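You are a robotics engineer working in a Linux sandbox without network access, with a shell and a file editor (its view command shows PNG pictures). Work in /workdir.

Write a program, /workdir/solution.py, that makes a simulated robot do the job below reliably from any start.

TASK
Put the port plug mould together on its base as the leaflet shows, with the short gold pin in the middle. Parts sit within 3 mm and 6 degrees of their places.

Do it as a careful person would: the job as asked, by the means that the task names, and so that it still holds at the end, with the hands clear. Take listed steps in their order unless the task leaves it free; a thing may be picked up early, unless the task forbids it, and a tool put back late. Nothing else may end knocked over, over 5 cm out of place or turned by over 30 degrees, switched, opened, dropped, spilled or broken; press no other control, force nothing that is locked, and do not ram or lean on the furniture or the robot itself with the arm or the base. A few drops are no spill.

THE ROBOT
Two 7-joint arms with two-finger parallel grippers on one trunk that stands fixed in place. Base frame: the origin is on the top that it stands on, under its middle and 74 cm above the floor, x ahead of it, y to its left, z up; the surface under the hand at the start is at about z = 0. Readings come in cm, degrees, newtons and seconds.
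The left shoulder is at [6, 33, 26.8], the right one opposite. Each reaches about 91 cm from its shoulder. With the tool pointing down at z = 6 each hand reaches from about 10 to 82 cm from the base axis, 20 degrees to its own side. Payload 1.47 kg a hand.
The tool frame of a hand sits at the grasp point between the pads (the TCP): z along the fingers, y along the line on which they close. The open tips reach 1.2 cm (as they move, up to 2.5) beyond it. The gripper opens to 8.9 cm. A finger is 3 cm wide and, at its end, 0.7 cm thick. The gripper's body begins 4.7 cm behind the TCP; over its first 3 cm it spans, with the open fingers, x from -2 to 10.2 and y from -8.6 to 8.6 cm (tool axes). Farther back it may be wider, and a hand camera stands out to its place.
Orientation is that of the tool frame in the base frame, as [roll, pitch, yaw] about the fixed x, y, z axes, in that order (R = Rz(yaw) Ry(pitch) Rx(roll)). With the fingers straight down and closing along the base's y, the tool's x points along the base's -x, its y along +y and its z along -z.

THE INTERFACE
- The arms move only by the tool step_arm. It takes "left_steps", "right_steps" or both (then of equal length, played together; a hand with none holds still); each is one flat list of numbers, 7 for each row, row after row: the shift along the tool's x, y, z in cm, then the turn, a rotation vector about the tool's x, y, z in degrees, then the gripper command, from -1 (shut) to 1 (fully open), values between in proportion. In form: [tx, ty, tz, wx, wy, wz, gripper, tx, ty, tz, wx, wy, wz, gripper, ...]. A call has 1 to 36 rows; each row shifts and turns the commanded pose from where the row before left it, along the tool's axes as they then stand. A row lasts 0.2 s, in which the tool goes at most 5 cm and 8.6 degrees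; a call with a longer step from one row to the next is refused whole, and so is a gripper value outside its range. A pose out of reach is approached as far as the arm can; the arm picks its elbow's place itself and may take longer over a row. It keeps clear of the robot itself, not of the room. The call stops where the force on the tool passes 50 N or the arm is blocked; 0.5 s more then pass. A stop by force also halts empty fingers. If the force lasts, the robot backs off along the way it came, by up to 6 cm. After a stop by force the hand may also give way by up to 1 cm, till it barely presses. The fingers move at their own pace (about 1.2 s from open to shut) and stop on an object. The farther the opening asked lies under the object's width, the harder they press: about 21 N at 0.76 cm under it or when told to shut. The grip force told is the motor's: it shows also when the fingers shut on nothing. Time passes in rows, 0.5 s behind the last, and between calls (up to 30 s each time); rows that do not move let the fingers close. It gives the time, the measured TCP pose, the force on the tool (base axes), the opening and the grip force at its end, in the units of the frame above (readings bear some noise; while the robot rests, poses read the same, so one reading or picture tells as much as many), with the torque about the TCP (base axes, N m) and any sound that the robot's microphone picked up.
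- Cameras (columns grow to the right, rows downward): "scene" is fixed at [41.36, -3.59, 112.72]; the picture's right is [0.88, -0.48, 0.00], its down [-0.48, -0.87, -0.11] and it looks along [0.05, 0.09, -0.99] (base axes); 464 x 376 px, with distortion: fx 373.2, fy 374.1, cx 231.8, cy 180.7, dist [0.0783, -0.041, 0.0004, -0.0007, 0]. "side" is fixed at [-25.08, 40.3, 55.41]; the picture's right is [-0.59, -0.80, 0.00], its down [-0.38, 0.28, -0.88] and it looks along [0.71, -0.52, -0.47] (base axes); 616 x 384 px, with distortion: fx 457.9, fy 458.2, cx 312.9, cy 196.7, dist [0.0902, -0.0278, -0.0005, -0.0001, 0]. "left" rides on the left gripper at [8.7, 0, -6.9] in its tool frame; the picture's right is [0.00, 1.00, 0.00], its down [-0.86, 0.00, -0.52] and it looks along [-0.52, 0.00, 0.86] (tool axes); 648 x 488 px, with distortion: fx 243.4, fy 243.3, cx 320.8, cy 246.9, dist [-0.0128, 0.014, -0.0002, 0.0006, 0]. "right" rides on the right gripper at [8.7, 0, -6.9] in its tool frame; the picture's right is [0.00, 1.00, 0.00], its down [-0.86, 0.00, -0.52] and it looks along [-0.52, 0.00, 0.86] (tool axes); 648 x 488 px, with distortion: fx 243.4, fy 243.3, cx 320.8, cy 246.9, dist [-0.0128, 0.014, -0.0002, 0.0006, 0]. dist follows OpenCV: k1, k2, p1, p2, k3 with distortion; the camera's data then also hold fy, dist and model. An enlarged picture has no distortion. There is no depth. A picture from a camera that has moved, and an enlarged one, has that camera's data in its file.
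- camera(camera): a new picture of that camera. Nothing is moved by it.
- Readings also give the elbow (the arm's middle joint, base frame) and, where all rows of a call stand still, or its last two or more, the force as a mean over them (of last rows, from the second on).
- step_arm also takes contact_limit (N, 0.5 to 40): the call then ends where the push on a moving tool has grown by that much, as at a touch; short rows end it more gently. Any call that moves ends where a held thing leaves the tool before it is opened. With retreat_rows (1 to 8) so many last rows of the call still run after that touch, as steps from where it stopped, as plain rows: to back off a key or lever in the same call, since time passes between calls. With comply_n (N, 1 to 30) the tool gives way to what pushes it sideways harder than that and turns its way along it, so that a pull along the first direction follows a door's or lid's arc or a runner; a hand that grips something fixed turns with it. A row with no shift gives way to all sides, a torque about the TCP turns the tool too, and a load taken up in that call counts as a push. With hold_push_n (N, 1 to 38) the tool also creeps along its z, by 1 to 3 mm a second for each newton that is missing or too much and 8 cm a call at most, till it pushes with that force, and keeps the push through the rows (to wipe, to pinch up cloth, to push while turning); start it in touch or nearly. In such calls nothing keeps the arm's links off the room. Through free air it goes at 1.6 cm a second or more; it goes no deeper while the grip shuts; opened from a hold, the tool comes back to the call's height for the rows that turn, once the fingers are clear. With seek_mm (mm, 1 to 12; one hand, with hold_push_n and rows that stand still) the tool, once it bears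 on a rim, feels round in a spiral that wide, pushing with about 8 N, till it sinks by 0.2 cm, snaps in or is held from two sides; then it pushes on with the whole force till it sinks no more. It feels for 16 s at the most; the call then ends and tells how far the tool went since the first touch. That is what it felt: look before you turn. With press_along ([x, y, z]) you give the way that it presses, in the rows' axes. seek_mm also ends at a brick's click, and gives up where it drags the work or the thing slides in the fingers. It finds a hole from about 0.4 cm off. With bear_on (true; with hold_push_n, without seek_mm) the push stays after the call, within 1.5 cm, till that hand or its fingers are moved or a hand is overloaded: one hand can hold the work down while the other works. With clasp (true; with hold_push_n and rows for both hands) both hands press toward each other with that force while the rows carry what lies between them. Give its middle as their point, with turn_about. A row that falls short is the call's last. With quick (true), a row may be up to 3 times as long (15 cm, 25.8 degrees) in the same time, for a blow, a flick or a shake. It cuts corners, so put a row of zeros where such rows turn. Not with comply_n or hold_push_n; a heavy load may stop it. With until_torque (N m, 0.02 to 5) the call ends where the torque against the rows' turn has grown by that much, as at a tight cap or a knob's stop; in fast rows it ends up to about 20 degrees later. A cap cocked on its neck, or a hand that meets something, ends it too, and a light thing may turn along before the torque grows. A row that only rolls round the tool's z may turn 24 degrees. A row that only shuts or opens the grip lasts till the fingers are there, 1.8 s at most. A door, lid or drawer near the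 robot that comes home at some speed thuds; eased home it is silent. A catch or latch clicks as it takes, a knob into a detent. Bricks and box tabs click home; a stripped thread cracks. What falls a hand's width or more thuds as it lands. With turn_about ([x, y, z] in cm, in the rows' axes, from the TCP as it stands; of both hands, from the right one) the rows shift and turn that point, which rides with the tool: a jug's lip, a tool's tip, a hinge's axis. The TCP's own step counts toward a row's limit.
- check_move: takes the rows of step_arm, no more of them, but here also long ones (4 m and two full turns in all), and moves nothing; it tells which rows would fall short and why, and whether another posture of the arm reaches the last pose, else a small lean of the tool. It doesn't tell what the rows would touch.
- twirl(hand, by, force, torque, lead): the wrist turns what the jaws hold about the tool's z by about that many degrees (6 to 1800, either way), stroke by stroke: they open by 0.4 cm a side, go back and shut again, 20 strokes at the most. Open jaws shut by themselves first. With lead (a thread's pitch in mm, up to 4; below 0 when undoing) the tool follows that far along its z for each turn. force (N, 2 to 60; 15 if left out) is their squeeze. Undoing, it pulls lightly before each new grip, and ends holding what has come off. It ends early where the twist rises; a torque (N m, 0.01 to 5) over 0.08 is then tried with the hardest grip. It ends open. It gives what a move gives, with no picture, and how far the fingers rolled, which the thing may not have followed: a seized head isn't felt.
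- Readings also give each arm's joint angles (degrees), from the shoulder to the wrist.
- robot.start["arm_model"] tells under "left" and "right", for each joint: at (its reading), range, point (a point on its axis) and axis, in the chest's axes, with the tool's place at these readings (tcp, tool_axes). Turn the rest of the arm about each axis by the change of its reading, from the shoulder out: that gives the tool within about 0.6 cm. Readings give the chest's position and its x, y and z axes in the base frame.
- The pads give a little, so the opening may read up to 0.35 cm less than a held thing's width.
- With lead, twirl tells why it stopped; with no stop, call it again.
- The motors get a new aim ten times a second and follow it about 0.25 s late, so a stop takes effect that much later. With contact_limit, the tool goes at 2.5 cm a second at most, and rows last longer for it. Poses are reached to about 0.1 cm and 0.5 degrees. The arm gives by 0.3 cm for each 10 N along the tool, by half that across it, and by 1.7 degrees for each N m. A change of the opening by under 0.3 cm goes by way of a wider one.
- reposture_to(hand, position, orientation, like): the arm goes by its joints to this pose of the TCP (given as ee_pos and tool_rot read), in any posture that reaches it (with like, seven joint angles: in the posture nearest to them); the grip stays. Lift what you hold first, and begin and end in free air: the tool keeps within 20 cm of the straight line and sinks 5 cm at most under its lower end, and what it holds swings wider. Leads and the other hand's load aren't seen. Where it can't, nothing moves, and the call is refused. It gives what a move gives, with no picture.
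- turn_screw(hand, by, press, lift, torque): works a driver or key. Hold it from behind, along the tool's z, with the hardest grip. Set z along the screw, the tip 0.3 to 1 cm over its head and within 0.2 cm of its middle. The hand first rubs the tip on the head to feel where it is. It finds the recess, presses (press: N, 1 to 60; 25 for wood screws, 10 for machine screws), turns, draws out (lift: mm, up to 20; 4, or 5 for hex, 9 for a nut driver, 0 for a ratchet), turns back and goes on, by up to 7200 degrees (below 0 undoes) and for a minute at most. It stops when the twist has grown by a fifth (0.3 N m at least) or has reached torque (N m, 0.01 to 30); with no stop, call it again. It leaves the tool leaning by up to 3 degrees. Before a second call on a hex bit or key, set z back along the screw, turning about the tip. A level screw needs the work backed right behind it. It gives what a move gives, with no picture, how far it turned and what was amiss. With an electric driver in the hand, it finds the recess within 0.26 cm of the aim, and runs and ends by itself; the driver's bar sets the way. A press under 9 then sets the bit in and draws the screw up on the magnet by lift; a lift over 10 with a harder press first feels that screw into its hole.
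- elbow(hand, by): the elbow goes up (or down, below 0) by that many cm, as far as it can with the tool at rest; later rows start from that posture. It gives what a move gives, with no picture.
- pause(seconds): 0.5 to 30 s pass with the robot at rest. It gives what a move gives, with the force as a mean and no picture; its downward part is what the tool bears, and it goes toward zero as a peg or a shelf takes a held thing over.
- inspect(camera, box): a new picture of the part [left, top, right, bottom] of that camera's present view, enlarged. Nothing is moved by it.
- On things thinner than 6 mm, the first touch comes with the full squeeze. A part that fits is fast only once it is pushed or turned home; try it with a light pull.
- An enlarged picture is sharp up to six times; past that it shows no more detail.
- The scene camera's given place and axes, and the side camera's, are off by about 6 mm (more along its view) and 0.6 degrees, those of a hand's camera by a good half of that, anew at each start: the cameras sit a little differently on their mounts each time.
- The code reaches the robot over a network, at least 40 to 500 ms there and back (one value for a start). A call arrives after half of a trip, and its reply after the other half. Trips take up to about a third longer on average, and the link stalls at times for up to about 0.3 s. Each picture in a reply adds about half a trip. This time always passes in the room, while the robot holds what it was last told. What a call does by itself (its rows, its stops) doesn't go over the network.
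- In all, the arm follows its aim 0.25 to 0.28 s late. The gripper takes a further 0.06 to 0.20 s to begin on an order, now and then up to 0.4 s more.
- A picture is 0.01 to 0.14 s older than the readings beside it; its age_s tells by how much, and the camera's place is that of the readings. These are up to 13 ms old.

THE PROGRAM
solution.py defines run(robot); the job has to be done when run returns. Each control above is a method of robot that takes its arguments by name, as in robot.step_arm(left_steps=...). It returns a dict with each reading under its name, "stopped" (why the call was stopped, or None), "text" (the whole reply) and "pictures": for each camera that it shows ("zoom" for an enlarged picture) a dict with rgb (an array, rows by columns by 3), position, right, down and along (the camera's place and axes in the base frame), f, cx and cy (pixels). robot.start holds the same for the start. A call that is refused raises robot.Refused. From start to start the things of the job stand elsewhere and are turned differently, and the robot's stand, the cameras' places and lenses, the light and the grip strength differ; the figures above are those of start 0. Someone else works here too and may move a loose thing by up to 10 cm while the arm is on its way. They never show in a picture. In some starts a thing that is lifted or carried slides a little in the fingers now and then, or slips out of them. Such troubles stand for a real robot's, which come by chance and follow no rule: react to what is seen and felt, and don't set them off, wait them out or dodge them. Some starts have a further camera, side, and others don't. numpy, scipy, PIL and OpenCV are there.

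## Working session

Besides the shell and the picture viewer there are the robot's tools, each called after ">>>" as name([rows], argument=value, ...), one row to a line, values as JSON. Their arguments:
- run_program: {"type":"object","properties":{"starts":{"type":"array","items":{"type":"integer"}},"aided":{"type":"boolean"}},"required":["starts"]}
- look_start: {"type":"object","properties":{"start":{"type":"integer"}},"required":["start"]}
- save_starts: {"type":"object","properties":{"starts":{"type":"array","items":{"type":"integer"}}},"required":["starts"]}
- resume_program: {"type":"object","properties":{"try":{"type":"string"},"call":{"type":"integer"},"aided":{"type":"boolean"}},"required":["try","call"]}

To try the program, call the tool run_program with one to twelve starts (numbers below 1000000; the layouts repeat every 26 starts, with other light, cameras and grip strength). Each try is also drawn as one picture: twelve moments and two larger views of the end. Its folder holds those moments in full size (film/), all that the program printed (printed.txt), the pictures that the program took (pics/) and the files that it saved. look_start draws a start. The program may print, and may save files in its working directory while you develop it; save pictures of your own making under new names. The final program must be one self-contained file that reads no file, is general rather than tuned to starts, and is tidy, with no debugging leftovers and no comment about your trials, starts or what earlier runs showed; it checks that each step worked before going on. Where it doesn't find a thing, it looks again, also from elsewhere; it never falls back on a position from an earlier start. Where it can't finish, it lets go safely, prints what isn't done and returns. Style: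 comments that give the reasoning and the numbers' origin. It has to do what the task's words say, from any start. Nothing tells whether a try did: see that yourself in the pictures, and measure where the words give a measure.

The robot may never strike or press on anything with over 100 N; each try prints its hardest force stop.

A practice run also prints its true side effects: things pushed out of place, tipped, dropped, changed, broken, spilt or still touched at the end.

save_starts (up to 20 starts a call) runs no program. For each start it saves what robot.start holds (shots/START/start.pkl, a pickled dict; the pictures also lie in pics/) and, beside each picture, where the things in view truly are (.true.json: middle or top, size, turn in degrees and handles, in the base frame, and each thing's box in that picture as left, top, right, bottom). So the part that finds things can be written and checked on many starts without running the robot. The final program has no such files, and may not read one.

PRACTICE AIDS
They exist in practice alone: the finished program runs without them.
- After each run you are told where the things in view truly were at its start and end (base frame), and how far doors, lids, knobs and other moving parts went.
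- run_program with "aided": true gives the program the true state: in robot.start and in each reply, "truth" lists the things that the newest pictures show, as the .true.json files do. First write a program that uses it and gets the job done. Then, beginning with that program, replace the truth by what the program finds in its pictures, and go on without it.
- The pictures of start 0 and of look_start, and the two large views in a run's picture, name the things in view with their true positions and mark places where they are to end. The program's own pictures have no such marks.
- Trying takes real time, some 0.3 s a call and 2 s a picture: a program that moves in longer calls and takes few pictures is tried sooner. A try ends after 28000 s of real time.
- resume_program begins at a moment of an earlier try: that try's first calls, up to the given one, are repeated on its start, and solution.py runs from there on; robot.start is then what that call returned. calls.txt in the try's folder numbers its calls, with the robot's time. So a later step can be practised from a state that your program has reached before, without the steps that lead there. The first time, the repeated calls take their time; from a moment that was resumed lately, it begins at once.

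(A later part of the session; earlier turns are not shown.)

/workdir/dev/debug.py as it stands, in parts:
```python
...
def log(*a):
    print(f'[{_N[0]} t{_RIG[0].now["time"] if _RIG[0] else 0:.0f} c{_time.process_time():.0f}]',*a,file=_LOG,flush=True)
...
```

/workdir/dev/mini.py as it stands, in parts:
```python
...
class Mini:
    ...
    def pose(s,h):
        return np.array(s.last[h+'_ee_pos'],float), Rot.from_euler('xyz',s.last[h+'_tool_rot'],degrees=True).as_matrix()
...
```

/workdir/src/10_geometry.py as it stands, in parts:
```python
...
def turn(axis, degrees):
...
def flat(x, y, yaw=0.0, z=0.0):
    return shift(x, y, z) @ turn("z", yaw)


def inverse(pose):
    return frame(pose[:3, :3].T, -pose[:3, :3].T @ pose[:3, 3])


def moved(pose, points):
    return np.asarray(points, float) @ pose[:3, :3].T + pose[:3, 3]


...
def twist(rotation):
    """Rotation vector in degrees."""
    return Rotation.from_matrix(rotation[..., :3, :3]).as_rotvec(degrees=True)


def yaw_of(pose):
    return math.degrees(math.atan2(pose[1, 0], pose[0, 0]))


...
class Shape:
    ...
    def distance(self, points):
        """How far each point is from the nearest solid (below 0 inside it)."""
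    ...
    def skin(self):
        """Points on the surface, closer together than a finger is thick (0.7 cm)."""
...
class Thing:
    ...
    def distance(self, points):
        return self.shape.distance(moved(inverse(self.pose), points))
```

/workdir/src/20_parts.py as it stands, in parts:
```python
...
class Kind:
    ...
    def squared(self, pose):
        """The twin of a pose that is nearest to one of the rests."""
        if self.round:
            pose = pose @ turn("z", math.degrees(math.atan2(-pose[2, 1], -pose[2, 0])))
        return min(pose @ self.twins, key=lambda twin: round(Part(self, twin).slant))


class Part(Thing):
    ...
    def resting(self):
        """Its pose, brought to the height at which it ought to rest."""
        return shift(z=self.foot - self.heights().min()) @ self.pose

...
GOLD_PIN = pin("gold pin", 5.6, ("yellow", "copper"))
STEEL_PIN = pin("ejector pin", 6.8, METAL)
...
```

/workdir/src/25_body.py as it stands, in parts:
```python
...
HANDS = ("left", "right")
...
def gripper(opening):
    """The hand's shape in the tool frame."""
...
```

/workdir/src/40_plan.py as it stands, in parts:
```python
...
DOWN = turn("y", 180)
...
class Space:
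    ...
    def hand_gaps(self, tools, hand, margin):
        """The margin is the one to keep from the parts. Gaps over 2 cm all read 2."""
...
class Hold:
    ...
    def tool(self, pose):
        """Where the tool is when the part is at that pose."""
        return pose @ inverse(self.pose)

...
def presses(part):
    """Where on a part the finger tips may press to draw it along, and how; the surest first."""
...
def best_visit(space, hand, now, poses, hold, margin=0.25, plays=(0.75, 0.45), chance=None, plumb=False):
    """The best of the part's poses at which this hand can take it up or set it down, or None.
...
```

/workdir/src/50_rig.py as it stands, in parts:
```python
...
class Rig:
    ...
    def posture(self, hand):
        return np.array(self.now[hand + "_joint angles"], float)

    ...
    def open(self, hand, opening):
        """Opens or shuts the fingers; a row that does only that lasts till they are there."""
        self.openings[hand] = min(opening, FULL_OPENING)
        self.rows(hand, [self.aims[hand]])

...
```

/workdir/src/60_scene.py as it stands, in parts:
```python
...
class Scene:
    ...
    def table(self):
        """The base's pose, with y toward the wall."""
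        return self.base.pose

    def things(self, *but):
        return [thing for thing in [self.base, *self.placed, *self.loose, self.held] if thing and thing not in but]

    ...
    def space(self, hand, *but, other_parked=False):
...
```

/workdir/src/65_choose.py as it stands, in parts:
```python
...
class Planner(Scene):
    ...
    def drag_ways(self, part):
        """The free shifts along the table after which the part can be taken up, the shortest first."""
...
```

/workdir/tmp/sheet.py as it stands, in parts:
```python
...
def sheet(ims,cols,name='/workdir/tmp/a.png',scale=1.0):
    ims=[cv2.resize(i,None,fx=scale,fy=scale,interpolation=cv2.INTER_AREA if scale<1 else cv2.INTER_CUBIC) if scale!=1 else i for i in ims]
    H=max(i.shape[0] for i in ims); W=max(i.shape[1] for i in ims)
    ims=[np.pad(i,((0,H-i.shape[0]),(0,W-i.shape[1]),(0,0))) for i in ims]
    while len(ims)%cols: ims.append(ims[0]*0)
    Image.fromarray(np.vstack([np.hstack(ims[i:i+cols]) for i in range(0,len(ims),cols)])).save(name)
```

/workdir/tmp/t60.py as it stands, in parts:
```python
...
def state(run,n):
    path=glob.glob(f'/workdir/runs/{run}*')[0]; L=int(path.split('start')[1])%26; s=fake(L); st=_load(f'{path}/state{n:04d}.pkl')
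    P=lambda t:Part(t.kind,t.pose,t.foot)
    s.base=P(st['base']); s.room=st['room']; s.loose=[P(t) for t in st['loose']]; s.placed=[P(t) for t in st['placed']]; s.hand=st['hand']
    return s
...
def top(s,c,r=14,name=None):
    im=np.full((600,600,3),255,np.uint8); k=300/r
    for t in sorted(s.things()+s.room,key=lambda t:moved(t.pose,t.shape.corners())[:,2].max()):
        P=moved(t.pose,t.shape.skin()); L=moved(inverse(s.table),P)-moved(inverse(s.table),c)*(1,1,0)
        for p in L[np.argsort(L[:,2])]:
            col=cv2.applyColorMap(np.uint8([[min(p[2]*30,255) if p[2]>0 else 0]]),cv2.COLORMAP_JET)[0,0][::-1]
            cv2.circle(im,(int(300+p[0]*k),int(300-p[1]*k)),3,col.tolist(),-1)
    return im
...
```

```bash
cd /workdir && cat tmp/t60.py; cat tmp/ev.sh; cat dev/exp9.py; cat dev/debug.py
```

```text
exec(open('/workdir/dev/fake.py').read())
def log(*a): pass
def state(run,n):
    path=glob.glob(f'/workdir/runs/{run}*')[0]; L=int(path.split('start')[1])%26; s=fake(L); st=_load(f'{path}/state{n:04d}.pkl')
    P=lambda t:Part(t.kind,t.pose,t.foot)
    s.base=P(st['base']); s.room=st['room']; s.loose=[P(t) for t in st['loose']]; s.placed=[P(t) for t in st['placed']]; s.hand=st['hand']
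    return s
def play(s):
    txt=''; step=STEPS[len(s.placed)]
    for i in range(8):
        t1=time.process_time()
        try: m=s.choose(step)
        except Setback: return txt+f' NONE {time.process_time()-t1:.0f}s'
        part,up=m.part,m.up; h=up.hand; what='drag' if m.way is not None else 'put' if m.down else 'seat'
        txt+=f' <{what} {"" if part.kind is step.kind else part.kind.name} {h[0]} t{tilt_of(up)} w{up.hold.width:.1f}'+(f' r{Part(part.kind,m.down.pose).rest} t{tilt_of(m.down)}' if m.down else '')+f' {time.process_time()-t1:.0f}s>'
        s.hand=h
        if what=='seat': return txt
        s.forget(part)
        if m.way is not None: s.loose.append(Part(part.kind,flat(*(part.middle+m.way)[:2],yaw_of(part.pose))@part.kind.rests[part.rest]))
        else: s.loose.append(Part(part.kind,Part(part.kind,m.down.pose).resting()))
    return txt+' LOOP'
def top(s,c,r=14,name=None):
    im=np.full((600,600,3),255,np.uint8); k=300/r
    for t in sorted(s.things()+s.room,key=lambda t:moved(t.pose,t.shape.corners())[:,2].max()):
        P=moved(t.pose,t.shape.skin()); L=moved(inverse(s.table),P)-moved(inverse(s.table),c)*(1,1,0)
        for p in L[np.argsort(L[:,2])]:
            col=cv2.applyColorMap(np.uint8([[min(p[2]*30,255) if p[2]>0 else 0]]),cv2.COLORMAP_JET)[0,0][::-1]
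            cv2.circle(im,(int(300+p[0]*k),int(300-p[1]*k)),3,col.tolist(),-1)
    return im
if __name__=='__main__':
    ims=[]
    for a in sys.argv[1:]:
        run,n=a.split(':'); s=state(run,int(n)); f=[p for p in s.loose if p.fallen]
        for p in f: print(a,p.kind.name,'rest',p.rest,'slant',round(p.slant),'foot',round(p.foot,2),moved(inverse(s.table),p.middle))
        if f: ims.append(top(s,f[0].middle))
        print(a,play(s),flush=True)
    if ims: sheet(ims,min(3,len(ims)),scale=0.75)
#!/bin/bash
# events of a run
grep -E "${3:-=== MOVE|SETBACK|gripped|SLID|lowered|seated|REFUSED|reply|NOTE|EXAMINE|ODD}" /workdir/runs/$1*/log.txt | cut -c1-${2:-190}
# ---- experiment: the whole job, with parts let go on purpose (starts 1000..1999 only) ----
_START=int(_os.getcwd().split('start')[-1].split('_')[0]); _RNG=np.random.default_rng(_START); _JOB=[None]; _T0=_time.time(); _LIMIT=3000
_PLAN={k:_RNG.choice(['lift','way','mould'],p=[.65,.15,.2]) for k in range(16) if 1000<=_START<2000 and _RNG.random()<0.18}
_NAMES={'cavity plate':CAVITY,'core insert':INSERT,'core plate':CORE,'cover plate':COVER,'ejector pin':STEEL_PIN,'ejector plate':EJECTOR,'locating ring':RING,'retainer plate':RETAINER,'return spring':SPRING,'spacer block':SPACER,'sprue bush':BUSH,'sprue puller':GOLD_PIN}
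_ji=Job.__init__
def _j(s,robot): _ji(s,robot); _JOB[0]=s
Job.__init__=_j
def _truth(kind,tag='TRUTH'):
    for t in _RIG[0].robot.__dict__.get('truth',[]):
        if _NAMES.get(t['name']) is kind: log('NOTE',tag,t['name'],t['centre'],'tilt',t.get('tilt'),'yaw',t.get('yaw'),t.get('foot_top_z'))
def _due(s,mode): return s.held and s.held.kind is STEPS[len(s.placed)].kind and _PLAN.get(len(s.placed))==mode
def _drop(s):
    mode=_PLAN.pop(len(s.placed)); log('NOTE DROP',s.held.kind.name,mode,_p(s.rig.tool(s.hand))); print('DROP',s.held.kind.name,mode)
    s.rig.open(s.hand,s.hold.width+(0.6 if _RNG.random()<0.5 else 2)); s.rig.open(s.hand,0); raise Setback('let go on purpose')
_travel=Scene.travel
def _t(s,hand,posture):
    if _due(s,'way') and hand==s.hand and posture is not PARKED:
        rig=s.rig; shape=s.hold.laden(gripper(rig.width(hand))); start=rig.posture(hand)
        route=s.space(hand).route(start,posture,shape,s.chance)
        if route:
            at=_RNG.uniform(0.05,0.95)*len(route); i=int(at)
            for via in route[:i]: rig.swing(hand,via)
            a=([start]+route)[i]; rig.swing(hand,a+(route[i]-a)*(at-i)); _drop(s)
    return _travel(s,hand,posture)
Scene.travel=_t
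_back=Handler.back_out
def _b(s):
    was=s.below; _back(s)
    if was and _due(s,'lift'): _drop(s)
Handler.back_out=_b
_lu=Handler.line_up
def _u(s,step,visit):
    if _due(s,'mould') and (s.below or _RNG.random()<0.4): _drop(s)
    return _lu(s,step,visit)
Handler.line_up=_u
def _state(s): _dump(dict(loose=s.loose,placed=s.placed,base=s.base,room=s.room,hand=s.hand,q={h:s.rig.posture(h) for h in HANDS}),f'state{_N[0]:04d}.pkl')
_search=Scene.search
def _sv(s,kind):
    log('NOTE SEARCH',kind.name,{k.name:v for k,v in s.lost.items()})
    _search(s,kind)
    log('NOTE FOUND',[(_p(p.pose),p.middle,p.rest,round(p.slant),round(float(p.foot),2)) for p in s.loose if p.kind is kind]); _truth(kind); _state(s)
Scene.search=_sv
_choose=Planner.choose; _FORCE=[1]
def _c(s,step):
    for p in s.loose:
        if p.kind is step.kind and p.rest and p.kind.round and not p.astray and _FORCE[0] and _RNG.random()<0.5:
            _FORCE[0]-=1; m=s.plan_drag(p,None); log('NOTE FORCED DRAG',bool(m))
            if m: return m
    try: return _choose(s,step)
    except Setback: _state(s); raise
Planner.choose=_c
_rest=Rig.rest
def _rs(s):
    if _time.time()-_T0>_LIMIT and not _os.path.exists('late'): open('late','w'); raise Stuck('out of real time')
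    _rest(s)
Rig.rest=_rs
# ---- development only: logging ----
import time as _time, pickle as _pickle, os as _os, sys as _sys
np.set_printoptions(precision=2,suppress=True,linewidth=200)
_LOG=open('log.txt','w'); _os.makedirs('fits',exist_ok=True); _N=[0,0]; _RIG=[None]
def log(*a):
    print(f'[{_N[0]} t{_RIG[0].now["time"] if _RIG[0] else 0:.0f} c{_time.process_time():.0f}]',*a,file=_LOG,flush=True)
def _p(T): return f'({T[0,3]:.2f},{T[1,3]:.2f},{T[2,3]:.2f} yaw{yaw_of(T):.1f} lean{min(lean_of(T),180-lean_of(T)):.1f})'
class _Spy:
    def __init__(s,robot): s.r=robot; s.start=robot.start; s.Refused=robot.Refused
    def __getattr__(s,name):
        f=getattr(s.r,name)
        def call(**k):
            _N[0]+=1
            try: r=f(**k)
            except s.r.Refused as e:
                log("REFUSED",name,e,np.round(k.get("like",0))); raise
            odd={a:b for a,b in r.items() if a not in s.start and 'mean force' not in a and 'joints allow' not in a and 'stopped' not in a and b is not None}
            if odd and name not in('camera','inspect'): log('  reply',odd)
            if r.get('truth'): s.truth=r['truth']
            return r
        return call
_init=Rig.__init__
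def _i(s,robot): _init(s,_Spy(robot)); _RIG[0]=s
Rig.__init__=_i
_rows=Rig.rows
def _r(s,hand,poses,**k):
    stop=_rows(s,hand,poses,**k); T=s.tool(hand); n=s.now
    log(f'rows {hand[0]} n{len(poses)}',k or '',_p(T),'off',T[:3,3]-poses[-1][:3,3],twist(T@inverse(poses[-1])),'F',n[hand+'_force'],'w',n[hand+'_gripper_width'],'q',s.posture(hand).round(0).astype(int),(stop or '')[:110])
    return stop
Rig.rows=_r
_swing=Rig.swing
def _s(s,hand,goal,*a):
    n=_N[0]; stop=_swing(s,hand,goal,*a); T=s.tool(hand)
    log(f'swing {hand[0]} x{_N[0]-n}',_p(T),'off',T[:3,3]-s.aims[hand][:3,3],'q',s.posture(hand).round(0).astype(int),'dq',(s.posture(hand)-goal).round(0).astype(int),'F',s.now[hand+'_force'],'w',s.now[hand+'_gripper_width'],stop or '')
    return stop
Rig.swing=_s
_look=Rig.look
def _l(s,camera,points=None):
    v=_look(s,camera,points)
    if v is not None: v.n=_N[0]; v.cam=camera; v.readings={k:x for k,x in s.now.items() if k not in('pictures','text','truth','arm_model')}; v.mount=s.mounts[camera].copy()
    if v is not None: _pickle.dump((v.cam,v.readings,v.mount,v.told),open(f'fits/{v.n:04d}.pkl','wb'))
    return v
Rig.look=_l
_fit=fit
def _name(shape): return next((k.name for k in [BASE,RACK]+[s.kind for s in STEPS] if k.shape is shape),'other').replace(' ','_')
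def fit(thing,views,loose,others=(),reach=0.3,about=None,mount=None):
    f=_fit(thing,views,loose,others,reach,about,mount)
    log('fit',_name(thing.shape),[getattr(v,'n',0) for v in views],_p(f.pose),'d',f.pose[:3,3]-thing.pose[:3,3],twist(f.pose@inverse(thing.pose)),f'share {f.share:.2f} n{f.count}',*((mount[:3,3],twist(mount)) if mount is not None else ()))
    if len(views)==1 and getattr(views[0],'n',0):
        v=views[0]; im=v.rgb.copy(); P,uv,n=outline(Thing(thing.shape,f.pose),v,others)
        if len(P):
            g,ok=nearest_edges(v,uv,n,2)
            for p,o in zip(uv,ok&(abs(g)<1.2)): cv2.circle(im,(int(p[0]*16),int(p[1]*16)),20,(0,255,0) if o else (255,0,255),-1,cv2.LINE_AA,4)
        _N[1]+=1; cv2.putText(im,f'{v.n} {_name(thing.shape)} {f.share:.2f}',(5,24),0,0.8,(255,255,0),2)
        cv2.imwrite(f'fits/{v.n:04d}_{_N[1]:04d}_{_name(thing.shape)}.jpg',im[...,::-1])
    return f
class _P(_pickle.Pickler):
    def __init__(s,f):
        super().__init__(f); G=globals(); s.ids={id(v):k for k,v in G.items() if isinstance(v,(Kind,Shape)) or (isinstance(v,type) and v.__module__==Kind.__module__)}
        s.ids.update({id(v.shape):k+'.shape' for k,v in G.items() if isinstance(v,Kind)}); s.ids.update({id(x):f'STEPS[{i}]' for i,x in enumerate(STEPS)})
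    def persistent_id(s,o): return 'None' if isinstance(o,_Spy) else s.ids.get(id(o))
class _U(_pickle.Unpickler):
    def persistent_load(s,k): return eval(k,globals())
def _vs(s): d=dict(s.__dict__); d.update(_slopes={},_colours=None,_covered=None); return d
View.__getstate__=_vs
def _dump(o,name):
    with open(name,'wb') as f: _P(f).dump(o)
def _load(name): return _U(open(name,'rb')).load()
```

```bash
cd /workdir && export OMP_NUM_THREADS=1; time python3 tmp/t60.py 025_start1053:431 025_start1056:176
```

```text
Traceback (most recent call last):
  File "/workdir/tmp/t60.py", line 36, in <module>
    print(a,play(s),flush=True)
            ~~~~^^^
  File "/workdir/tmp/t60.py", line 12, in play
    try: m=s.choose(step)
           ~~~~~~~~^^^^^^
  File "/workdir/src/65_choose.py", line 182, in choose
    gaps = {other: min(other.distance(part.middle[None])[0] for part in parts) for other in self.loose
                   ~~~^^^^^^^^^^^^^^^^^^^^^^^^^^^^^^^^^^^^^^^^^^^^^^^^^^^^^^^^
ValueError: min() iterable argument is empty

real	0m1.334s
user	0m1.058s
sys	0m0.243s
```

```bash
cd /workdir && ls runs/025_start1053/*.pkl runs/025_start1056/*.pkl; tmp/ev.sh 025_start1053 200 "=== MOVE|SETBACK|NOTE" | tail -30; echo; tmp/ev.sh 025_start1056 200 "=== MOVE|SETBACK|NOTE" | tail -20
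```

```text
runs/025_start1053/state0129.pkl
runs/025_start1053/state0237.pkl
runs/025_start1053/state0431.pkl
runs/025_start1053/state0476.pkl
runs/025_start1053/state0521.pkl
runs/025_start1053/state0566.pkl
runs/025_start1053/state0611.pkl
runs/025_start1053/state0657.pkl
runs/025_start1053/state0702.pkl
runs/025_start1053/state0748.pkl
runs/025_start1056/state0176.pkl
runs/025_start1056/state0221.pkl
runs/025_start1056/state0254.pkl
runs/025_start1056/state0298.pkl
runs/025_start1056/state0343.pkl
runs/025_start1056/state0376.pkl
runs/025_start1056/state0421.pkl
runs/025_start1056/state0465.pkl
[477 t673 c124] NOTE SEARCH ejector pin {'ejector pin': array([50.58,  2.15,  3.09])}
[521 t731 c140] NOTE FOUND [('(47.57,0.60,3.17 yaw-152.2 lean90.0)', array([50.58,  2.19,  3.17]), 1, 3, 2.47)]
[521 t731 c140] NOTE TRUTH ejector pin [51.5, 0.6, 5.8] tilt 0 yaw -149.0 [2.4, 9.2]
[521 t731 c140] NOTE TRUTH ejector pin [50.6, 2.2, 3.2] tilt 90 yaw -63.0 [2.4, 4.0]
[521 t731 c151] SETBACK no way to take up the ejector pin
[522 t748 c151] NOTE SEARCH ejector pin {'ejector pin': array([50.58,  2.19,  3.17])}
[566 t810 c165] NOTE FOUND [('(47.57,0.59,3.18 yaw-152.3 lean89.8)', array([50.57,  2.17,  3.18]), 1, 3, 2.48)]
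[566 t810 c165] NOTE TRUTH ejector pin [51.5, 0.6, 5.8] tilt 0 yaw -149.0 [2.4, 9.2]
[566 t810 c165] NOTE TRUTH ejector pin [50.6, 2.2, 3.2] tilt 90 yaw -63.0 [2.4, 4.0]
[566 t810 c173] SETBACK no way to take up the ejector pin
[567 t823 c173] NOTE SEARCH ejector pin {'ejector pin': array([50.57,  2.17,  3.18])}
[611 t884 c188] NOTE FOUND [('(47.56,0.57,3.14 yaw-152.4 lean89.5)', array([50.57,  2.15,  3.11]), 1, 3, 2.44)]
[611 t884 c188] NOTE TRUTH ejector pin [51.5, 0.6, 5.8] tilt 0 yaw -149.0 [2.4, 9.2]
[611 t884 c188] NOTE TRUTH ejector pin [50.6, 2.2, 3.2] tilt 90 yaw -63.0 [2.4, 4.0]
[611 t884 c197] SETBACK no way to take up the ejector pin
[612 t898 c197] NOTE SEARCH ejector pin {'ejector pin': array([50.57,  2.15,  3.11])}
[657 t958 c212] NOTE FOUND [('(47.57,0.57,3.17 yaw28.0 lean89.7)', array([50.58,  2.16,  3.19]), 1, 3, 2.47)]
[657 t958 c212] NOTE TRUTH ejector pin [51.5, 0.6, 5.8] tilt 0 yaw -149.0 [2.4, 9.2]
[657 t958 c212] NOTE TRUTH ejector pin [50.6, 2.2, 3.2] tilt 90 yaw -63.0 [2.4, 4.0]
[657 t958 c222] SETBACK no way to take up the ejector pin
[658 t974 c222] NOTE SEARCH ejector pin {'ejector pin': array([50.58,  2.16,  3.19])}
[702 t1034 c237] NOTE FOUND [('(47.57,0.57,3.19 yaw27.8 lean89.9)', array([50.58,  2.16,  3.2 ]), 1, 3, 2.49)]
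[702 t1034 c237] NOTE TRUTH ejector pin [51.5, 0.6, 5.8] tilt 0 yaw -149.0 [2.4, 9.2]
[702 t1034 c237] NOTE TRUTH ejector pin [50.6, 2.2, 3.2] tilt 90 yaw -63.0 [2.4, 4.0]
[702 t1034 c247] SETBACK no way to take up the ejector pin
[703 t1050 c247] NOTE SEARCH ejector pin {'ejector pin': array([50.58,  2.16,  3.2 ])}
[748 t1110 c262] NOTE FOUND [('(47.57,0.59,3.18 yaw-152.2 lean89.9)', array([50.57,  2.18,  3.17]), 1, 3, 2.48)]
[748 t1110 c262] NOTE TRUTH ejector pin [51.5, 0.6, 5.8] tilt 0 yaw -149.0 [2.4, 9.2]
[748 t1110 c262] NOTE TRUTH ejector pin [50.6, 2.2, 3.2] tilt 90 yaw -63.0 [2.4, 4.0]
[748 t1110 c269] SETBACK no way to take up the ejector pin

[298 t453 c483] NOTE FOUND [('(28.55,2.06,0.77 yaw-156.1 lean86.0)', array([31.11,  3.19,  0.57]), 1, 0, 0.0)]
[298 t453 c483] NOTE TRUTH sprue puller [31.1, 3.2, 0.6] tilt 93 yaw -60.0 [-0.6, 1.7]
[298 t453 c601] SETBACK no way to take up the gold pin
[299 t484 c601] NOTE SEARCH gold pin {'gold pin': array([31.11,  3.19,  0.57])}
[343 t542 c618] NOTE FOUND [('(28.55,2.05,0.77 yaw-156.1 lean86.0)', array([31.1 ,  3.18,  0.57]), 1, 0, 0.0)]
[343 t542 c618] NOTE TRUTH sprue puller [31.1, 3.2, 0.6] tilt 93 yaw -60.0 [-0.6, 1.7]
[343 t542 c728] SETBACK no way to take up the gold pin
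[344 t573 c728] NOTE SEARCH gold pin {'gold pin': array([31.1 ,  3.18,  0.57])}
[376 t610 c739] NOTE FOUND [('(28.55,2.06,0.77 yaw-156.1 lean86.0)', array([31.1 ,  3.19,  0.57]), 1, 0, 0.0)]
[376 t610 c739] NOTE TRUTH sprue puller [31.1, 3.2, 0.6] tilt 93 yaw -60.0 [-0.6, 1.7]
[376 t610 c851] SETBACK no way to take up the gold pin
[377 t642 c851] NOTE SEARCH gold pin {'gold pin': array([31.1 ,  3.19,  0.57])}
[421 t696 c866] NOTE FOUND [('(28.55,2.04,0.77 yaw-156.0 lean86.0)', array([31.1 ,  3.18,  0.57]), 1, 0, 0.0)]
[421 t696 c866] NOTE TRUTH sprue puller [31.1, 3.2, 0.6] tilt 93 yaw -60.0 [-0.6, 1.7]
[421 t696 c875] NOTE FORCED DRAG False
[421 t696 c997] SETBACK no way to take up the gold pin
[422 t727 c997] NOTE SEARCH gold pin {'gold pin': array([31.1 ,  3.18,  0.57])}
[465 t781 c1011] NOTE FOUND [('(28.55,2.05,0.77 yaw-156.0 lean86.0)', array([31.1 ,  3.19,  0.57]), 1, 0, 0.0)]
[465 t781 c1011] NOTE TRUTH sprue puller [31.1, 3.2, 0.6] tilt 93 yaw -60.0 [-0.6, 1.7]
[465 t781 c1125] SETBACK no way to take up the gold pin
```

```bash
cd /workdir && export OMP_NUM_THREADS=1; cat > tmp/t61.py <<'EOF'
src=open('/workdir/tmp/t60.py').read().split("if __name__")[0]; exec(src)
def case(n):
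    if n==0:
        s=state('025_start1053',476); k=STEEL_PIN; pose=flat(47.57,0.59,27.8,3.18)@turn('y',90); foot=2.48
    else:
        s=state('025_start1056',176); k=GOLD_PIN; pose=flat(31.11,3.19,23.9)@k.rests[1]; foot=0.0
    p=Part(k,k.squared(pose),foot); s.loose.append(p); return s,p
if __name__=='__main__':
    ims=[]
    for n in (0,1):
        s,p=case(n); print(p.middle,p.pose[:3,3],p.rest,p.slant,[q.kind.name for q in s.placed], moved(inverse(s.table),p.middle), s.table[:3,3], yaw_of(s.table))
        ims.append(top(s,p.middle))
    sheet(ims,2,scale=0.9)
EOF
python3 tmp/t61.py
```

```text
[50.578  2.176  3.18 ] [47.57  0.59  3.18] 1 3.0000000000000444 ['ejector plate', 'gold pin', 'ejector pin'] [-1.059 -1.626  3.174] [49.528  0.545  0.006] -179.69223906261664
[31.11   3.19   0.573] [28.556  2.058  0.769] 1 8.537736462515939e-07 ['ejector plate'] [10.271  5.157  0.451] [34.68  14.114  0.122] -134.7550286457174
```

View /workdir/tmp/a.png

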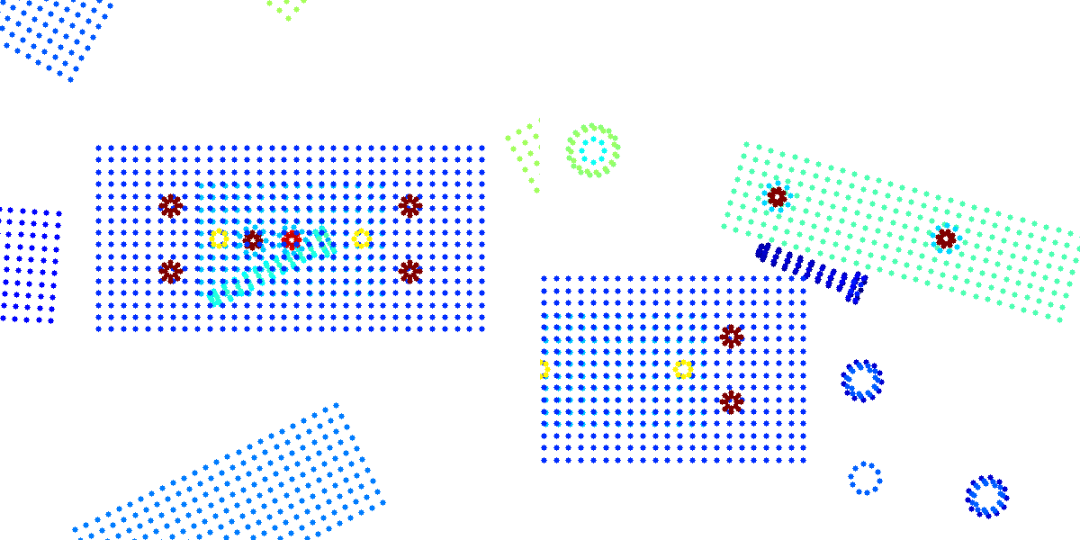

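```bash
cd /workdir && export OMP_NUM_THREADS=1; cat > tmp/t62.py <<'EOF'
exec(open('/workdir/tmp/t61.py').read().split("if __name__=='__main__':\n    ims=[]\n    for n")[0])
s,p=case(1)
pose=p.resting(); skin,others=moved(pose,p.shape.skin()),s.things(p)+s.room
for o in others:
    d=o.distance(skin).min()
    if d<3: print(getattr(o,'kind',o).name if hasattr(o,'kind') else 'room',round(d,2))
t=time.process_time(); ways=list(itertools.islice(s.drag_ways(p),5)); print(ways,time.process_time()-t)
for spot,hold in presses(p):
    out=[]
    for hand in HANDS:
        above=s.space(hand,other_parked=True); poses=[flat(*spot[:2],yaw,spot[2]+0.3) for yaw in range(0,360,10)]
        tools=np.array([hold.tool(q) for q in poses]); g=above.hand_gaps(tools,gripper(hold.width),0.1)
        out.append((round(g.max(),2),(g>0).sum(),bool(best_visit(above,hand,s.rig.posture(hand),poses,hold,0.1,(0,),None))))
    print(spot,twist(inverse(hold.pose)@DOWN).round(),out)
EOF
python3 tmp/t62.py; cat src/35_hunt.py
```

```text
base 0.17
pin rack 0.32
ejector pin 2.75
[array([-5.486, -2.431,  0.   ]), array([-9.143, -4.051,  0.   ]), array([-12.8  ,  -5.672,   0.   ]), array([-17.371,  -7.698,   0.   ])] 3.629667975
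[31.11   3.19   0.993] [ 0. -0.  0.] [(np.float64(-0.31), np.int64(0), False), (np.float64(-0.31), np.int64(0), False)]
[31.11   3.19   0.993] [ 0. 25.  0.] [(np.float64(-0.33), np.int64(0), False), (np.float64(-0.33), np.int64(0), False)]
[31.11   3.19   0.993] [  0. -25.   0.] [(np.float64(-0.33), np.int64(0), False), (np.float64(-0.33), np.int64(0), False)]
[31.11   3.19   0.993] [-18.  -0.   0.] [(np.float64(-0.36), np.int64(0), False), (np.float64(-0.36), np.int64(0), False)]
[31.11   3.19   0.993] [18. -0.  0.] [(np.float64(-0.36), np.int64(0), False), (np.float64(-0.36), np.int64(0), False)]
[30.089  2.737  1.072] [ 0. -0.  0.] [(np.float64(-0.22), np.int64(0), False), (np.float64(-0.22), np.int64(0), False)]
[30.089  2.737  1.072] [ 0. 25.  0.] [(np.float64(-0.31), np.int64(0), False), (np.float64(-0.31), np.int64(0), False)]
[30.089  2.737  1.072] [  0. -25.   0.] [(np.float64(-0.31), np.int64(0), False), (np.float64(-0.31), np.int64(0), False)]
[30.089  2.737  1.072] [-18.  -0.   0.] [(np.float64(-0.23), np.int64(0), False), (np.float64(-0.23), np.int64(0), False)]
[30.089  2.737  1.072] [18. -0.  0.] [(np.float64(-0.28), np.int64(0), False), (np.float64(-0.28), np.int64(0), False)]
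[32.131  3.643  0.915] [ 0. -0.  0.] [(np.float64(-0.35), np.int64(0), False), (np.float64(-0.35), np.int64(0), False)]
[32.131  3.643  0.915] [ 0. 25.  0.] [(np.float64(-0.21), np.int64(0), False), (np.float64(-0.21), np.int64(0), False)]
[32.131  3.643  0.915] [  0. -25.   0.] [(np.float64(-0.21), np.int64(0), False), (np.float64(-0.21), np.int64(0), False)]
[32.131  3.643  0.915] [-18.  -0.   0.] [(np.float64(-0.36), np.int64(0), False), (np.float64(-0.36), np.int64(0), False)]
[32.131  3.643  0.915] [18. -0.  0.] [(np.float64(-0.36), np.int64(0), False), (np.float64(-0.36), np.int64(0), False)]


# ---------------------------------------------------------------------------
# Finding a part that has fallen, and may rest in any way, in pictures from several sides
# ---------------------------------------------------------------------------

EDGE_WAYS = 8    # edges are told apart by their direction, in so many steps over half a turn


def evenly(points, count, weights=None):
    weights = np.cumsum(np.ones(len(points)) if weights is None else weights)
    return points[np.searchsorted(weights, (np.arange(count) + 0.5) / count * weights[-1])]


@functools.cache
def aspects(kind):
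    """How a kind looks from 200 sides. Gives the sides, and for each one points about the part's middle:
    36 on its edges, the same a little along those edges, 12 within its outline and 16 just outside it.
    """
    index = np.arange(200) + 0.5
    up = 1 - index / 100
    # The golden angle spreads them evenly over the sphere.
    sides = np.column_stack([np.sqrt(1 - up ** 2) * np.cos(2.4 * index), np.sqrt(1 - up ** 2) * np.sin(2.4 * index), up])
    shape, middle = kind.shape, kind.middle
    skin = np.random.default_rng(0).permutation(shape.skin()) - middle
    halo, points = skin * (1 + 0.45 / np.abs(skin).max(0)), []
    for eye in middle + 30 * sides:
        places, along = shape.edges(eye)
        spans = np.minimum(length(places - np.roll(places, 1, 0)), 0.5) * ~shape.hides(places, eye, -0.02)
        edges = evenly(np.hstack([places - middle, along]), 36, spans)
        clear = ~shape.hides(eye + 2 * (middle + halo - eye), eye, 0.12)
        points.append(np.vstack([edges[:, :3], edges[:, :3] + 0.1 * edges[:, 3:], evenly(skin, 12) * 0.8, evenly(halo, 16, clear)]))
    return sides.astype(np.float32), np.array(points, np.float32)


class Traces:
    """What one view shows that the known things don't account for. What lies behind the masks is left out."""

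    def __init__(self, view, known, masks=()):
        self.view, self.covers = view, []
        gx, gy = view.slopes()
        steepest = (gx ** 2 + gy ** 2).argmax(2)[..., None]
        gx, gy = (np.take_along_axis(slope, steepest, 2)[..., 0] for slope in (gx, gy))
        edges = cv2.Canny((10 * gx).astype(np.int16), (10 * gy).astype(np.int16), 25, 45, L2gradient=True) > 0
        ways = self._way(-gy, gx)
        accounted = np.zeros((EDGE_WAYS, *edges.shape), np.uint8)
        for thing in known:
            _, pixels, normals = outline(thing, view, [other for other in known if other is not thing])
            along = normals[:, ::-1] * (-1, 1) * 0.25 * view.zoom_at(thing.pose[:3, 3])
            for pixel, step, way in zip(pixels, along, self._way(*along.T)):
                for near in (way - 1, way, way + 1):
                    cv2.line(accounted[near % EDGE_WAYS], *np.rint([pixel - step, pixel + step]).astype(int).tolist(), 1, 4)
            self.covers.append((thing.kind, self._cover(thing)))
        edges &= ~np.take_along_axis(accounted, ways[None], 0)[0].astype(bool)
        # For each direction, how many pixels away the nearest such edge is.
        self.gaps = np.array([cv2.distanceTransform((~(edges & (np.abs(wrapped(ways - way, EDGE_WAYS)) <= 1))).astype(np.uint8),
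                                                    cv2.DIST_L2, 3) for way in range(EDGE_WAYS)])
        self.blind = view.covered() | view.behind(masks)

    @staticmethod
    def _way(dx, dy):
        return np.rint(np.arctan2(dy, dx) * (EDGE_WAYS / np.pi)).astype(int) % EDGE_WAYS

    def _cover(self, thing):
        """The pixels that a thing's solids take up."""
        cover, shape = np.zeros(self.view.rgb.shape[:2], np.uint8), thing.shape
        for corners in np.split(shape.corners(), np.cumsum([8] * len(shape.boxes) + [24] * len(shape.rods))[:-1]):
            pixels = np.clip(self.view.project(moved(thing.pose, corners))[0], -1e4, 1e4)
            cv2.fillConvexPoly(cover, cv2.convexHull(np.rint(pixels).astype(np.int32)), 1)
        return cv2.dilate(cover, np.ones((3, 3), np.uint8)) > 0

    def patches(self, kind):
        """How much each pixel speaks for a part of this kind if it is within its outline, and against it if just outside.

        It has to have the kind's colours, and says less where a known thing may be the cause.
        """
        patches = np.array([[name in kind.colours] * 2 for name in COLOURS], np.float32)[self.view.colours()]
        for other, cover in self.covers:
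            if set(other.colours) & set(kind.colours) or {other.colours[0], kind.colours[0]} <= set(METAL):
                patches[cover] = np.minimum(patches[cover], (0.5, 0.1))
        patches[self.blind] = 0.3, 0.1
        return patches

    def rate(self, kind, patches, turns, middles, slack):
        """How well the view agrees with each pose, up to 2: for edges within the slack (cm), and for a patch of colour."""
        view, (sides, points) = self.view, aspects(kind)
        points = points[(np.einsum("nij,ni->nj", turns, view.eye - middles).astype(np.float32) @ sides.T).argmax(1)]
        axes = view.pose[:3, :3]
        local = points @ (axes.T @ turns).transpose(0, 2, 1).astype(np.float32) + ((middles - view.eye) @ axes).astype(np.float32)[:, None]
        zooms = view.f / np.maximum(local[..., 2], 1)
        x, y = (local[..., i] * zooms + np.float32(view.centre[i]) for i in (0, 1))
        ways = self._way(x[:, 36:72] - x[:, :36], y[:, 36:72] - y[:, :36])
        inside = (x > 0) & (y > 0) & (x < view.size[0] - 1) & (y < view.size[1] - 1)
        x, y = (x * inside + 0.5).astype(int), (y * inside + 0.5).astype(int)
        near = np.maximum(1 - self.gaps[ways, y[:, :36], x[:, :36]] / (slack * zooms[:, :36]), 0)
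        near = np.where(inside[:, :36] & ~self.blind[y[:, :36], x[:, :36]], near, 0.3)
        colour = np.where(inside[:, 72:, None], patches[y[:, 72:], x[:, 72:]], (0.3, 0.1))
        return near.mean(1) + colour[:, :12, 0].mean(1) - colour[:, 12:, 1].mean(1)


def hunt(kind, traces, floors, chance):
    """The few poses of a part that agree best with the traces, with their ratings. floors are points that it may rest on."""
    patches = [trace.patches(kind) for trace in traces]

    def rate(turns, middles, slack):
        return np.mean([trace.rate(kind, patch, turns, middles, slack) for trace, patch in zip(traces, patches)], 0)

    def jolted(turns, radians):
        return Rotation.from_rotvec(chance.normal(size=(len(turns), 3)) * radians).as_matrix() @ turns

    # Random guesses first: in one of the ways that it can rest, and every other one leaning on something.
    size, guesses = kind.size, []
    for _ in range(12):
        rests = np.array(kind.rests)[chance.integers(len(kind.rests), size=3000)]
        leaning = chance.integers(2, size=(3000, 1))
        turns = jolted(Rotation.from_euler("z", chance.uniform(0, 7, (3000, 1))).as_matrix() @ rests[:, :3, :3], 0.25 * leaning)
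        middles = floors[chance.integers(len(floors), size=3000)]
        middles[:, 2] -= (turns[:, 2] @ (kind.shape.corners() - kind.middle).T).min(1)
        rating = rate(turns, middles, 0.4 + 0.1 * size)
        guesses += [(turns[i], middles[i]) for i in np.argsort(-rating)[:16]]
    # Then each of the best is bettered by trial, in ever smaller steps, while the poorer ones drop out.
    turns, middles = map(np.array, zip(*guesses))
    for scale in 0.8 ** np.arange(14):
        count, step = len(turns), (0.2 + 0.08 * size) * scale
        moves = np.tile(np.linspace(0, 1.4, 16), count)[:, None]
        turns = jolted(np.repeat(turns, 16, 0), 1.5 * step / size * moves)
        middles = np.repeat(middles, 16, 0) + chance.normal(size=(16 * count, 3)) * step * moves
        rating = rate(turns, middles, 0.15 + step).reshape(count, 16)
        kept = np.argsort(-rating.max(1))[:max(int(0.85 * count), 30)]
        best = 16 * kept + rating[kept].argmax(1)
        turns, middles, rating = turns[best], middles[best], rating.ravel()[best]
    found = []
    for turned, middle, rated in zip(turns, middles, rating):
        pose = frame(turned, middle) @ shift(*-kind.middle)
        if len(found) < 4 and all(length((pose - other)[:3, 3]) > 0.5 or pose[:3, 2] @ other[:3, 2] < 0.95 for other, _ in found):
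            found.append((pose, rated))
    return found


def floors_among(known, places, reach):
    """The level places, on the table and raised to the tops of the known things within reach of them."""
    floors = [places]
    for thing in known:
        for top in (BASE_TOP, PILLAR_TOP) if thing.kind is BASE else (thing.heights().max(),):
            floors.append(places[thing.distance(places + (0, 0, top)) < reach] + (0, 0, top))
    return np.vstack(floors)


def best_guess(kind, views, known, point, reach, chance):
    """The likeliest part of this kind within reach of the point, and its merit: true ones have 1.2 to 2, false ones less."""
    traces, guesses = [Traces(view, known) for view in views], []
    places = point * (1, 1, 0) + grid(spaced(-reach, reach, 0.3), spaced(-reach, reach, 0.3), [0])
    for rough, _ in hunt(kind, traces, floors_among(known, places, 0.9 * kind.radius), chance):
        middle = moved(rough, kind.middle)
        # A part looks much the same end for end, so both ways are fitted.
        for pose in (rough, rough @ shift(z=kind.height) @ turn("x", 180)):
            found = fit(Thing(kind.shape, pose), views, freedom(0.3, 0.3, 5, 5), known, about=shift(*middle))
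            part = Part(kind, kind.squared(found.pose))
            part.foot = max(part.heights().min(), 0)
            guesses.append((found.share, part))
            # Most parts rest squarely on something, so such a pose counts for more.
            rest = kind.rests[part.rest]
            pose = flat(*part.middle[:2], yaw_of(part.pose @ inverse(rest))) @ rest
            foot = part.middle[2] - moved(rest, kind.middle)[2]
            for floor in floors_among(known, part.middle[None] * (1, 1, 0), 0.2)[:, 2]:
                if part.slant < 20 and abs(floor - foot) < 0.5:
                    found = fit(Thing(kind.shape, shift(z=floor) @ pose), views, freedom(xy=0.3, yaw=5), known, about=shift(*middle))
                    guesses.append((found.share + 0.15, Part(kind, found.pose, floor)))
    turns, middles = np.array([part.pose[:3, :3] for _, part in guesses]), np.array([part.middle for _, part in guesses])
    ratings = np.mean([trace.rate(kind, trace.patches(kind), turns, middles, 0.25) for trace in traces], 0)
    taken = [thing.middle for thing in known if thing.kind is kind]
    merits = [(share + rating / 2) * all(length(part.middle - other) > 0.7 for other in taken)
              for (share, part), rating in zip(guesses, ratings)]
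    return way_up(guesses[np.argmax(merits)][1], views, known), max(merits)
```

```bash
cd /workdir && ls runs/025_start1056/ runs/025_start1056/pics | head -40; ls runs/025_start1056/pics | sed -n '60,100p'
```

```text
runs/025_start1056/:
calls.txt
film
film.png
fits
log.txt
pics
printed.txt
solution.py
state0176.pkl
state0221.pkl
state0254.pkl
state0298.pkl
state0343.pkl
state0376.pkl
state0421.pkl
state0465.pkl

runs/025_start1056/pics:
000_left.json
000_left.png
000_right.json
000_right.png
000_scene.json
000_scene.png
000_side.json
000_side.png
007_zoom.json
007_zoom.png
010_zoom.json
010_zoom.png
014_zoom.json
014_zoom.png
017_zoom.json
017_zoom.png
021_zoom.json
021_zoom.png
024_zoom.json
024_zoom.png
033_zoom.json
069_zoom.png
070_zoom.json
070_zoom.png
071_zoom.json
071_zoom.png
072_zoom.json
072_zoom.png
073_zoom.json
073_zoom.png
074_zoom.json
074_zoom.png
075_zoom.json
075_zoom.png
076_zoom.json
076_zoom.png
077_zoom.json
077_zoom.png
081_left.json
081_left.png
082_zoom.json
082_zoom.png
083_zoom.json
083_zoom.png
084_zoom.json
084_zoom.png
088_left.json
088_left.png
089_zoom.json
089_zoom.png
094_left.json
094_left.png
095_zoom.json
095_zoom.png
099_zoom.json
099_zoom.png
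102_zoom.json
102_zoom.png
108_zoom.json
108_zoom.png
112_zoom.json
112_zoom.png
```

```bash
cd /workdir && ls runs/025_start1056/pics/*.png | awk -F/ '{print $NF}' | awk -F_ '$1>160 && $1<180' | tr '\n' ' '; python3 - <<'EOF'
import glob,cv2,numpy as np
fs=[f for f in sorted(glob.glob('/workdir/runs/025_start1056/pics/*.png')) if 160<int(f.split('/')[-1][:3])<177][-4:]
ims=[cv2.resize(cv2.imread(f),(560,420)) for f in fs]
cv2.imwrite('/workdir/tmp/a.png',np.vstack([np.hstack(ims[:2]),np.hstack(ims[2:4])]))
EOF
```

```text
161_zoom.png 162_zoom.png 163_zoom.png 167_zoom.png 170_zoom.png 173_zoom.png 177_zoom.png 
```

View /workdir/tmp/a.png

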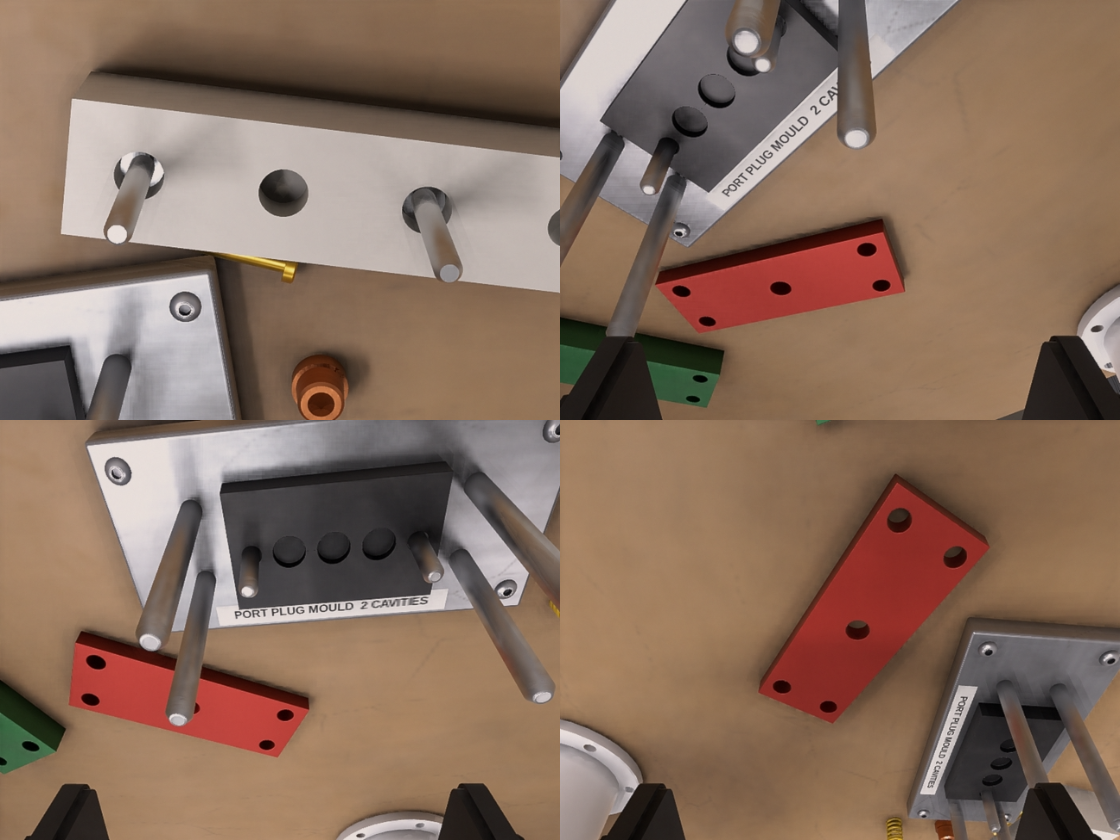

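```bash
cd /workdir && python3 - <<'EOF'
import glob,re
tot=0;n=0
for f in sorted(glob.glob('runs/0[12]*/log.txt')):
    L=open(f).read().split('\n'); grips=sum('gripped' in l for l in L)
    ev=[]
    for i,l in enumerate(L):
        if 'SETBACK' in l and 'not in the fingers' in l:
            j=max(k for k in range(i) if 'gripped' in L[k]) if any('gripped' in x for x in L[:i]) else 0
            between=[x for x in L[j:i] if ' rows ' in x or ' swing ' in x]
            kinds=''.join('s' if ' swing ' in x else 'r' for x in between)
            ev.append(l.split('the ')[1].split(' is')[0]+':'+kinds)
    sl=sum('SLID' in l for l in L)
    if grips>=8: n+=1; tot+=len(ev); print(f.split('/')[1],grips,'slid',sl,ev)
print(n,tot)
EOF
```

```text
014_start0 17 slid 18 []
015_start29 13 slid 0 []
015_start30 12 slid 2 []
015_start42 17 slid 0 []
015_start44 17 slid 1 []
015_start46 14 slid 2 ['core insert:rrs']
015_start50 17 slid 1 []
020_start31 13 slid 0 []
020_start40 12 slid 0 []
020_start68 11 slid 0 []
020_start75 13 slid 0 []
021_start101 14 slid 1 ['core insert:rr']
021_start109 10 slid 0 []
022_start1002 23 slid 1 ['spring:rrsrrs', 'core insert:rrsrrrs', 'cavity plate:rrsrrs', 'sprue bush:rrsrrrs', 'locating ring:rrsrrs']
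022_start1008 22 slid 0 ['ejector plate:rrsrrs', 'spring:rrsrrrs', 'cavity plate:rrsrrs', 'sprue bush:rrsrrs', 'locating ring:rrsrrrs']
022_start1009 11 slid 2 ['ejector plate:rrsrrs', 'gold pin:rrsrrs', 'retainer plate:rrsrrs', 'spring:rrsrrs', 'spring:rrsrrs']
022_start1011 27 slid 2 ['ejector plate:rrsrrs', 'gold pin:rrsrrrs', 'retainer plate:rrssrrs', 'spring:rrsrrs', 'spacer block:rrsrrs', 'spacer block:rrsrrsss', 'cavity plate:rrsrrs', 'cover plate:rrsrrs']
022_start1013 23 slid 7 ['ejector plate:rrsrrs', 'ejector pin:rrsrrs', 'retainer plate:rrsrrs', 'core plate:rrsrrs', 'core insert:rrsrrrrrrrrrrrrrrrrrrrrrrrrrrrrrsrrsrrs']
023_start1014 19 slid 0 []
023_start1015 22 slid 0 []
023_start1016 20 slid 2 []
023_start1017 20 slid 2 []
023_start1018 19 slid 0 []
023_start1019 23 slid 1 []
023_start1020 10 slid 0 []
023_start1021 8 slid 0 []
023_start1022 19 slid 2 []
023_start1023 23 slid 3 []
023_start1025 24 slid 1 []
023_start1026 8 slid 2 []
025_start1050 19 slid 0 []
025_start1053 8 slid 1 []
025_start1054 19 slid 1 []
025_start1055 26 slid 3 []
025_start1057 20 slid 2 []
025_start1059 27 slid 3 ['core insert:rr']
025_start1060 17 slid 1 []
025_start1061 22 slid 1 []
025_start1062 26 slid 0 []
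025_start1063 18 slid 1 []
40 31
```

```bash
cd /workdir && cat runs/0[12]*/log.txt | grep SETBACK | sed 's/^[^]]*] //' | cut -c1-120 | sed 's/[0-9.]\+/N/g' | sort | uniq -c | sort -rn | head -40
```

```text
     62 SETBACK let go on purpose
     40 SETBACK no way to take up the ejector pin
     18 SETBACK no way to take up the gold pin
     15 SETBACK stopped in row N (left hand): the force on the tool changed by as much as was asked; the commanded pose now lies
     14 SETBACK the retainer plate is not to be found
     14 SETBACK stopped in row N (left hand): the held thing left the tool; the commanded pose is now the measured one
     12 SETBACK the ejector plate is not where it was
      9 SETBACK stopped in row N (right hand): the held thing left the tool; the commanded pose is now the measured one
      8 SETBACK the core insert doesn't go home
      8 SETBACK no way to take up the retainer plate
      8 SETBACK no way to take up the cover plate
      8 SETBACK no place to set the retainer plate down
      8 SETBACK it found no way there; nothing moved
      7 SETBACK no way to take up the core insert
      6 SETBACK the ejector plate is not in the fingers
      5 SETBACK the spring is not in the fingers
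      5 SETBACK the retainer plate is not in the fingers
      5 SETBACK the core insert is not in the fingers
      4 SETBACK the spring is not where it was
      4 SETBACK the spring has swung, so the hand's way must be checked again
      4 SETBACK the retainer plate is not where it was
      4 SETBACK the gold pin doesn't go home
      4 SETBACK the ejector pin doesn't go home
      3 SETBACK the sprue bush has turned up in a new place
      3 SETBACK the gold pin is not in the fingers
      3 SETBACK the gold pin has slid, so the fingers' way must be checked again
      3 SETBACK the ejector pin is not where it was
      3 SETBACK the ejector pin is not in the fingers
      3 SETBACK the cavity plate is not in the fingers
      2 SETBACK the sprue bush is not in the fingers
      2 SETBACK the spacer block is not in the fingers
      2 SETBACK the spacer block has turned up in a new place
      2 SETBACK the retainer plate doesn't go home
      2 SETBACK the locating ring is not in the fingers
      2 SETBACK the hand fell short
      2 SETBACK the gold pin is not to be found
      2 SETBACK the core insert has swung, so the hand's way must be checked again
      2 SETBACK stopped (right hand): the held thing left the tool; the commanded pose is now the measured one
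      2 SETBACK no way for the right arm
      1 SETBACK the spring doesn't go in
```

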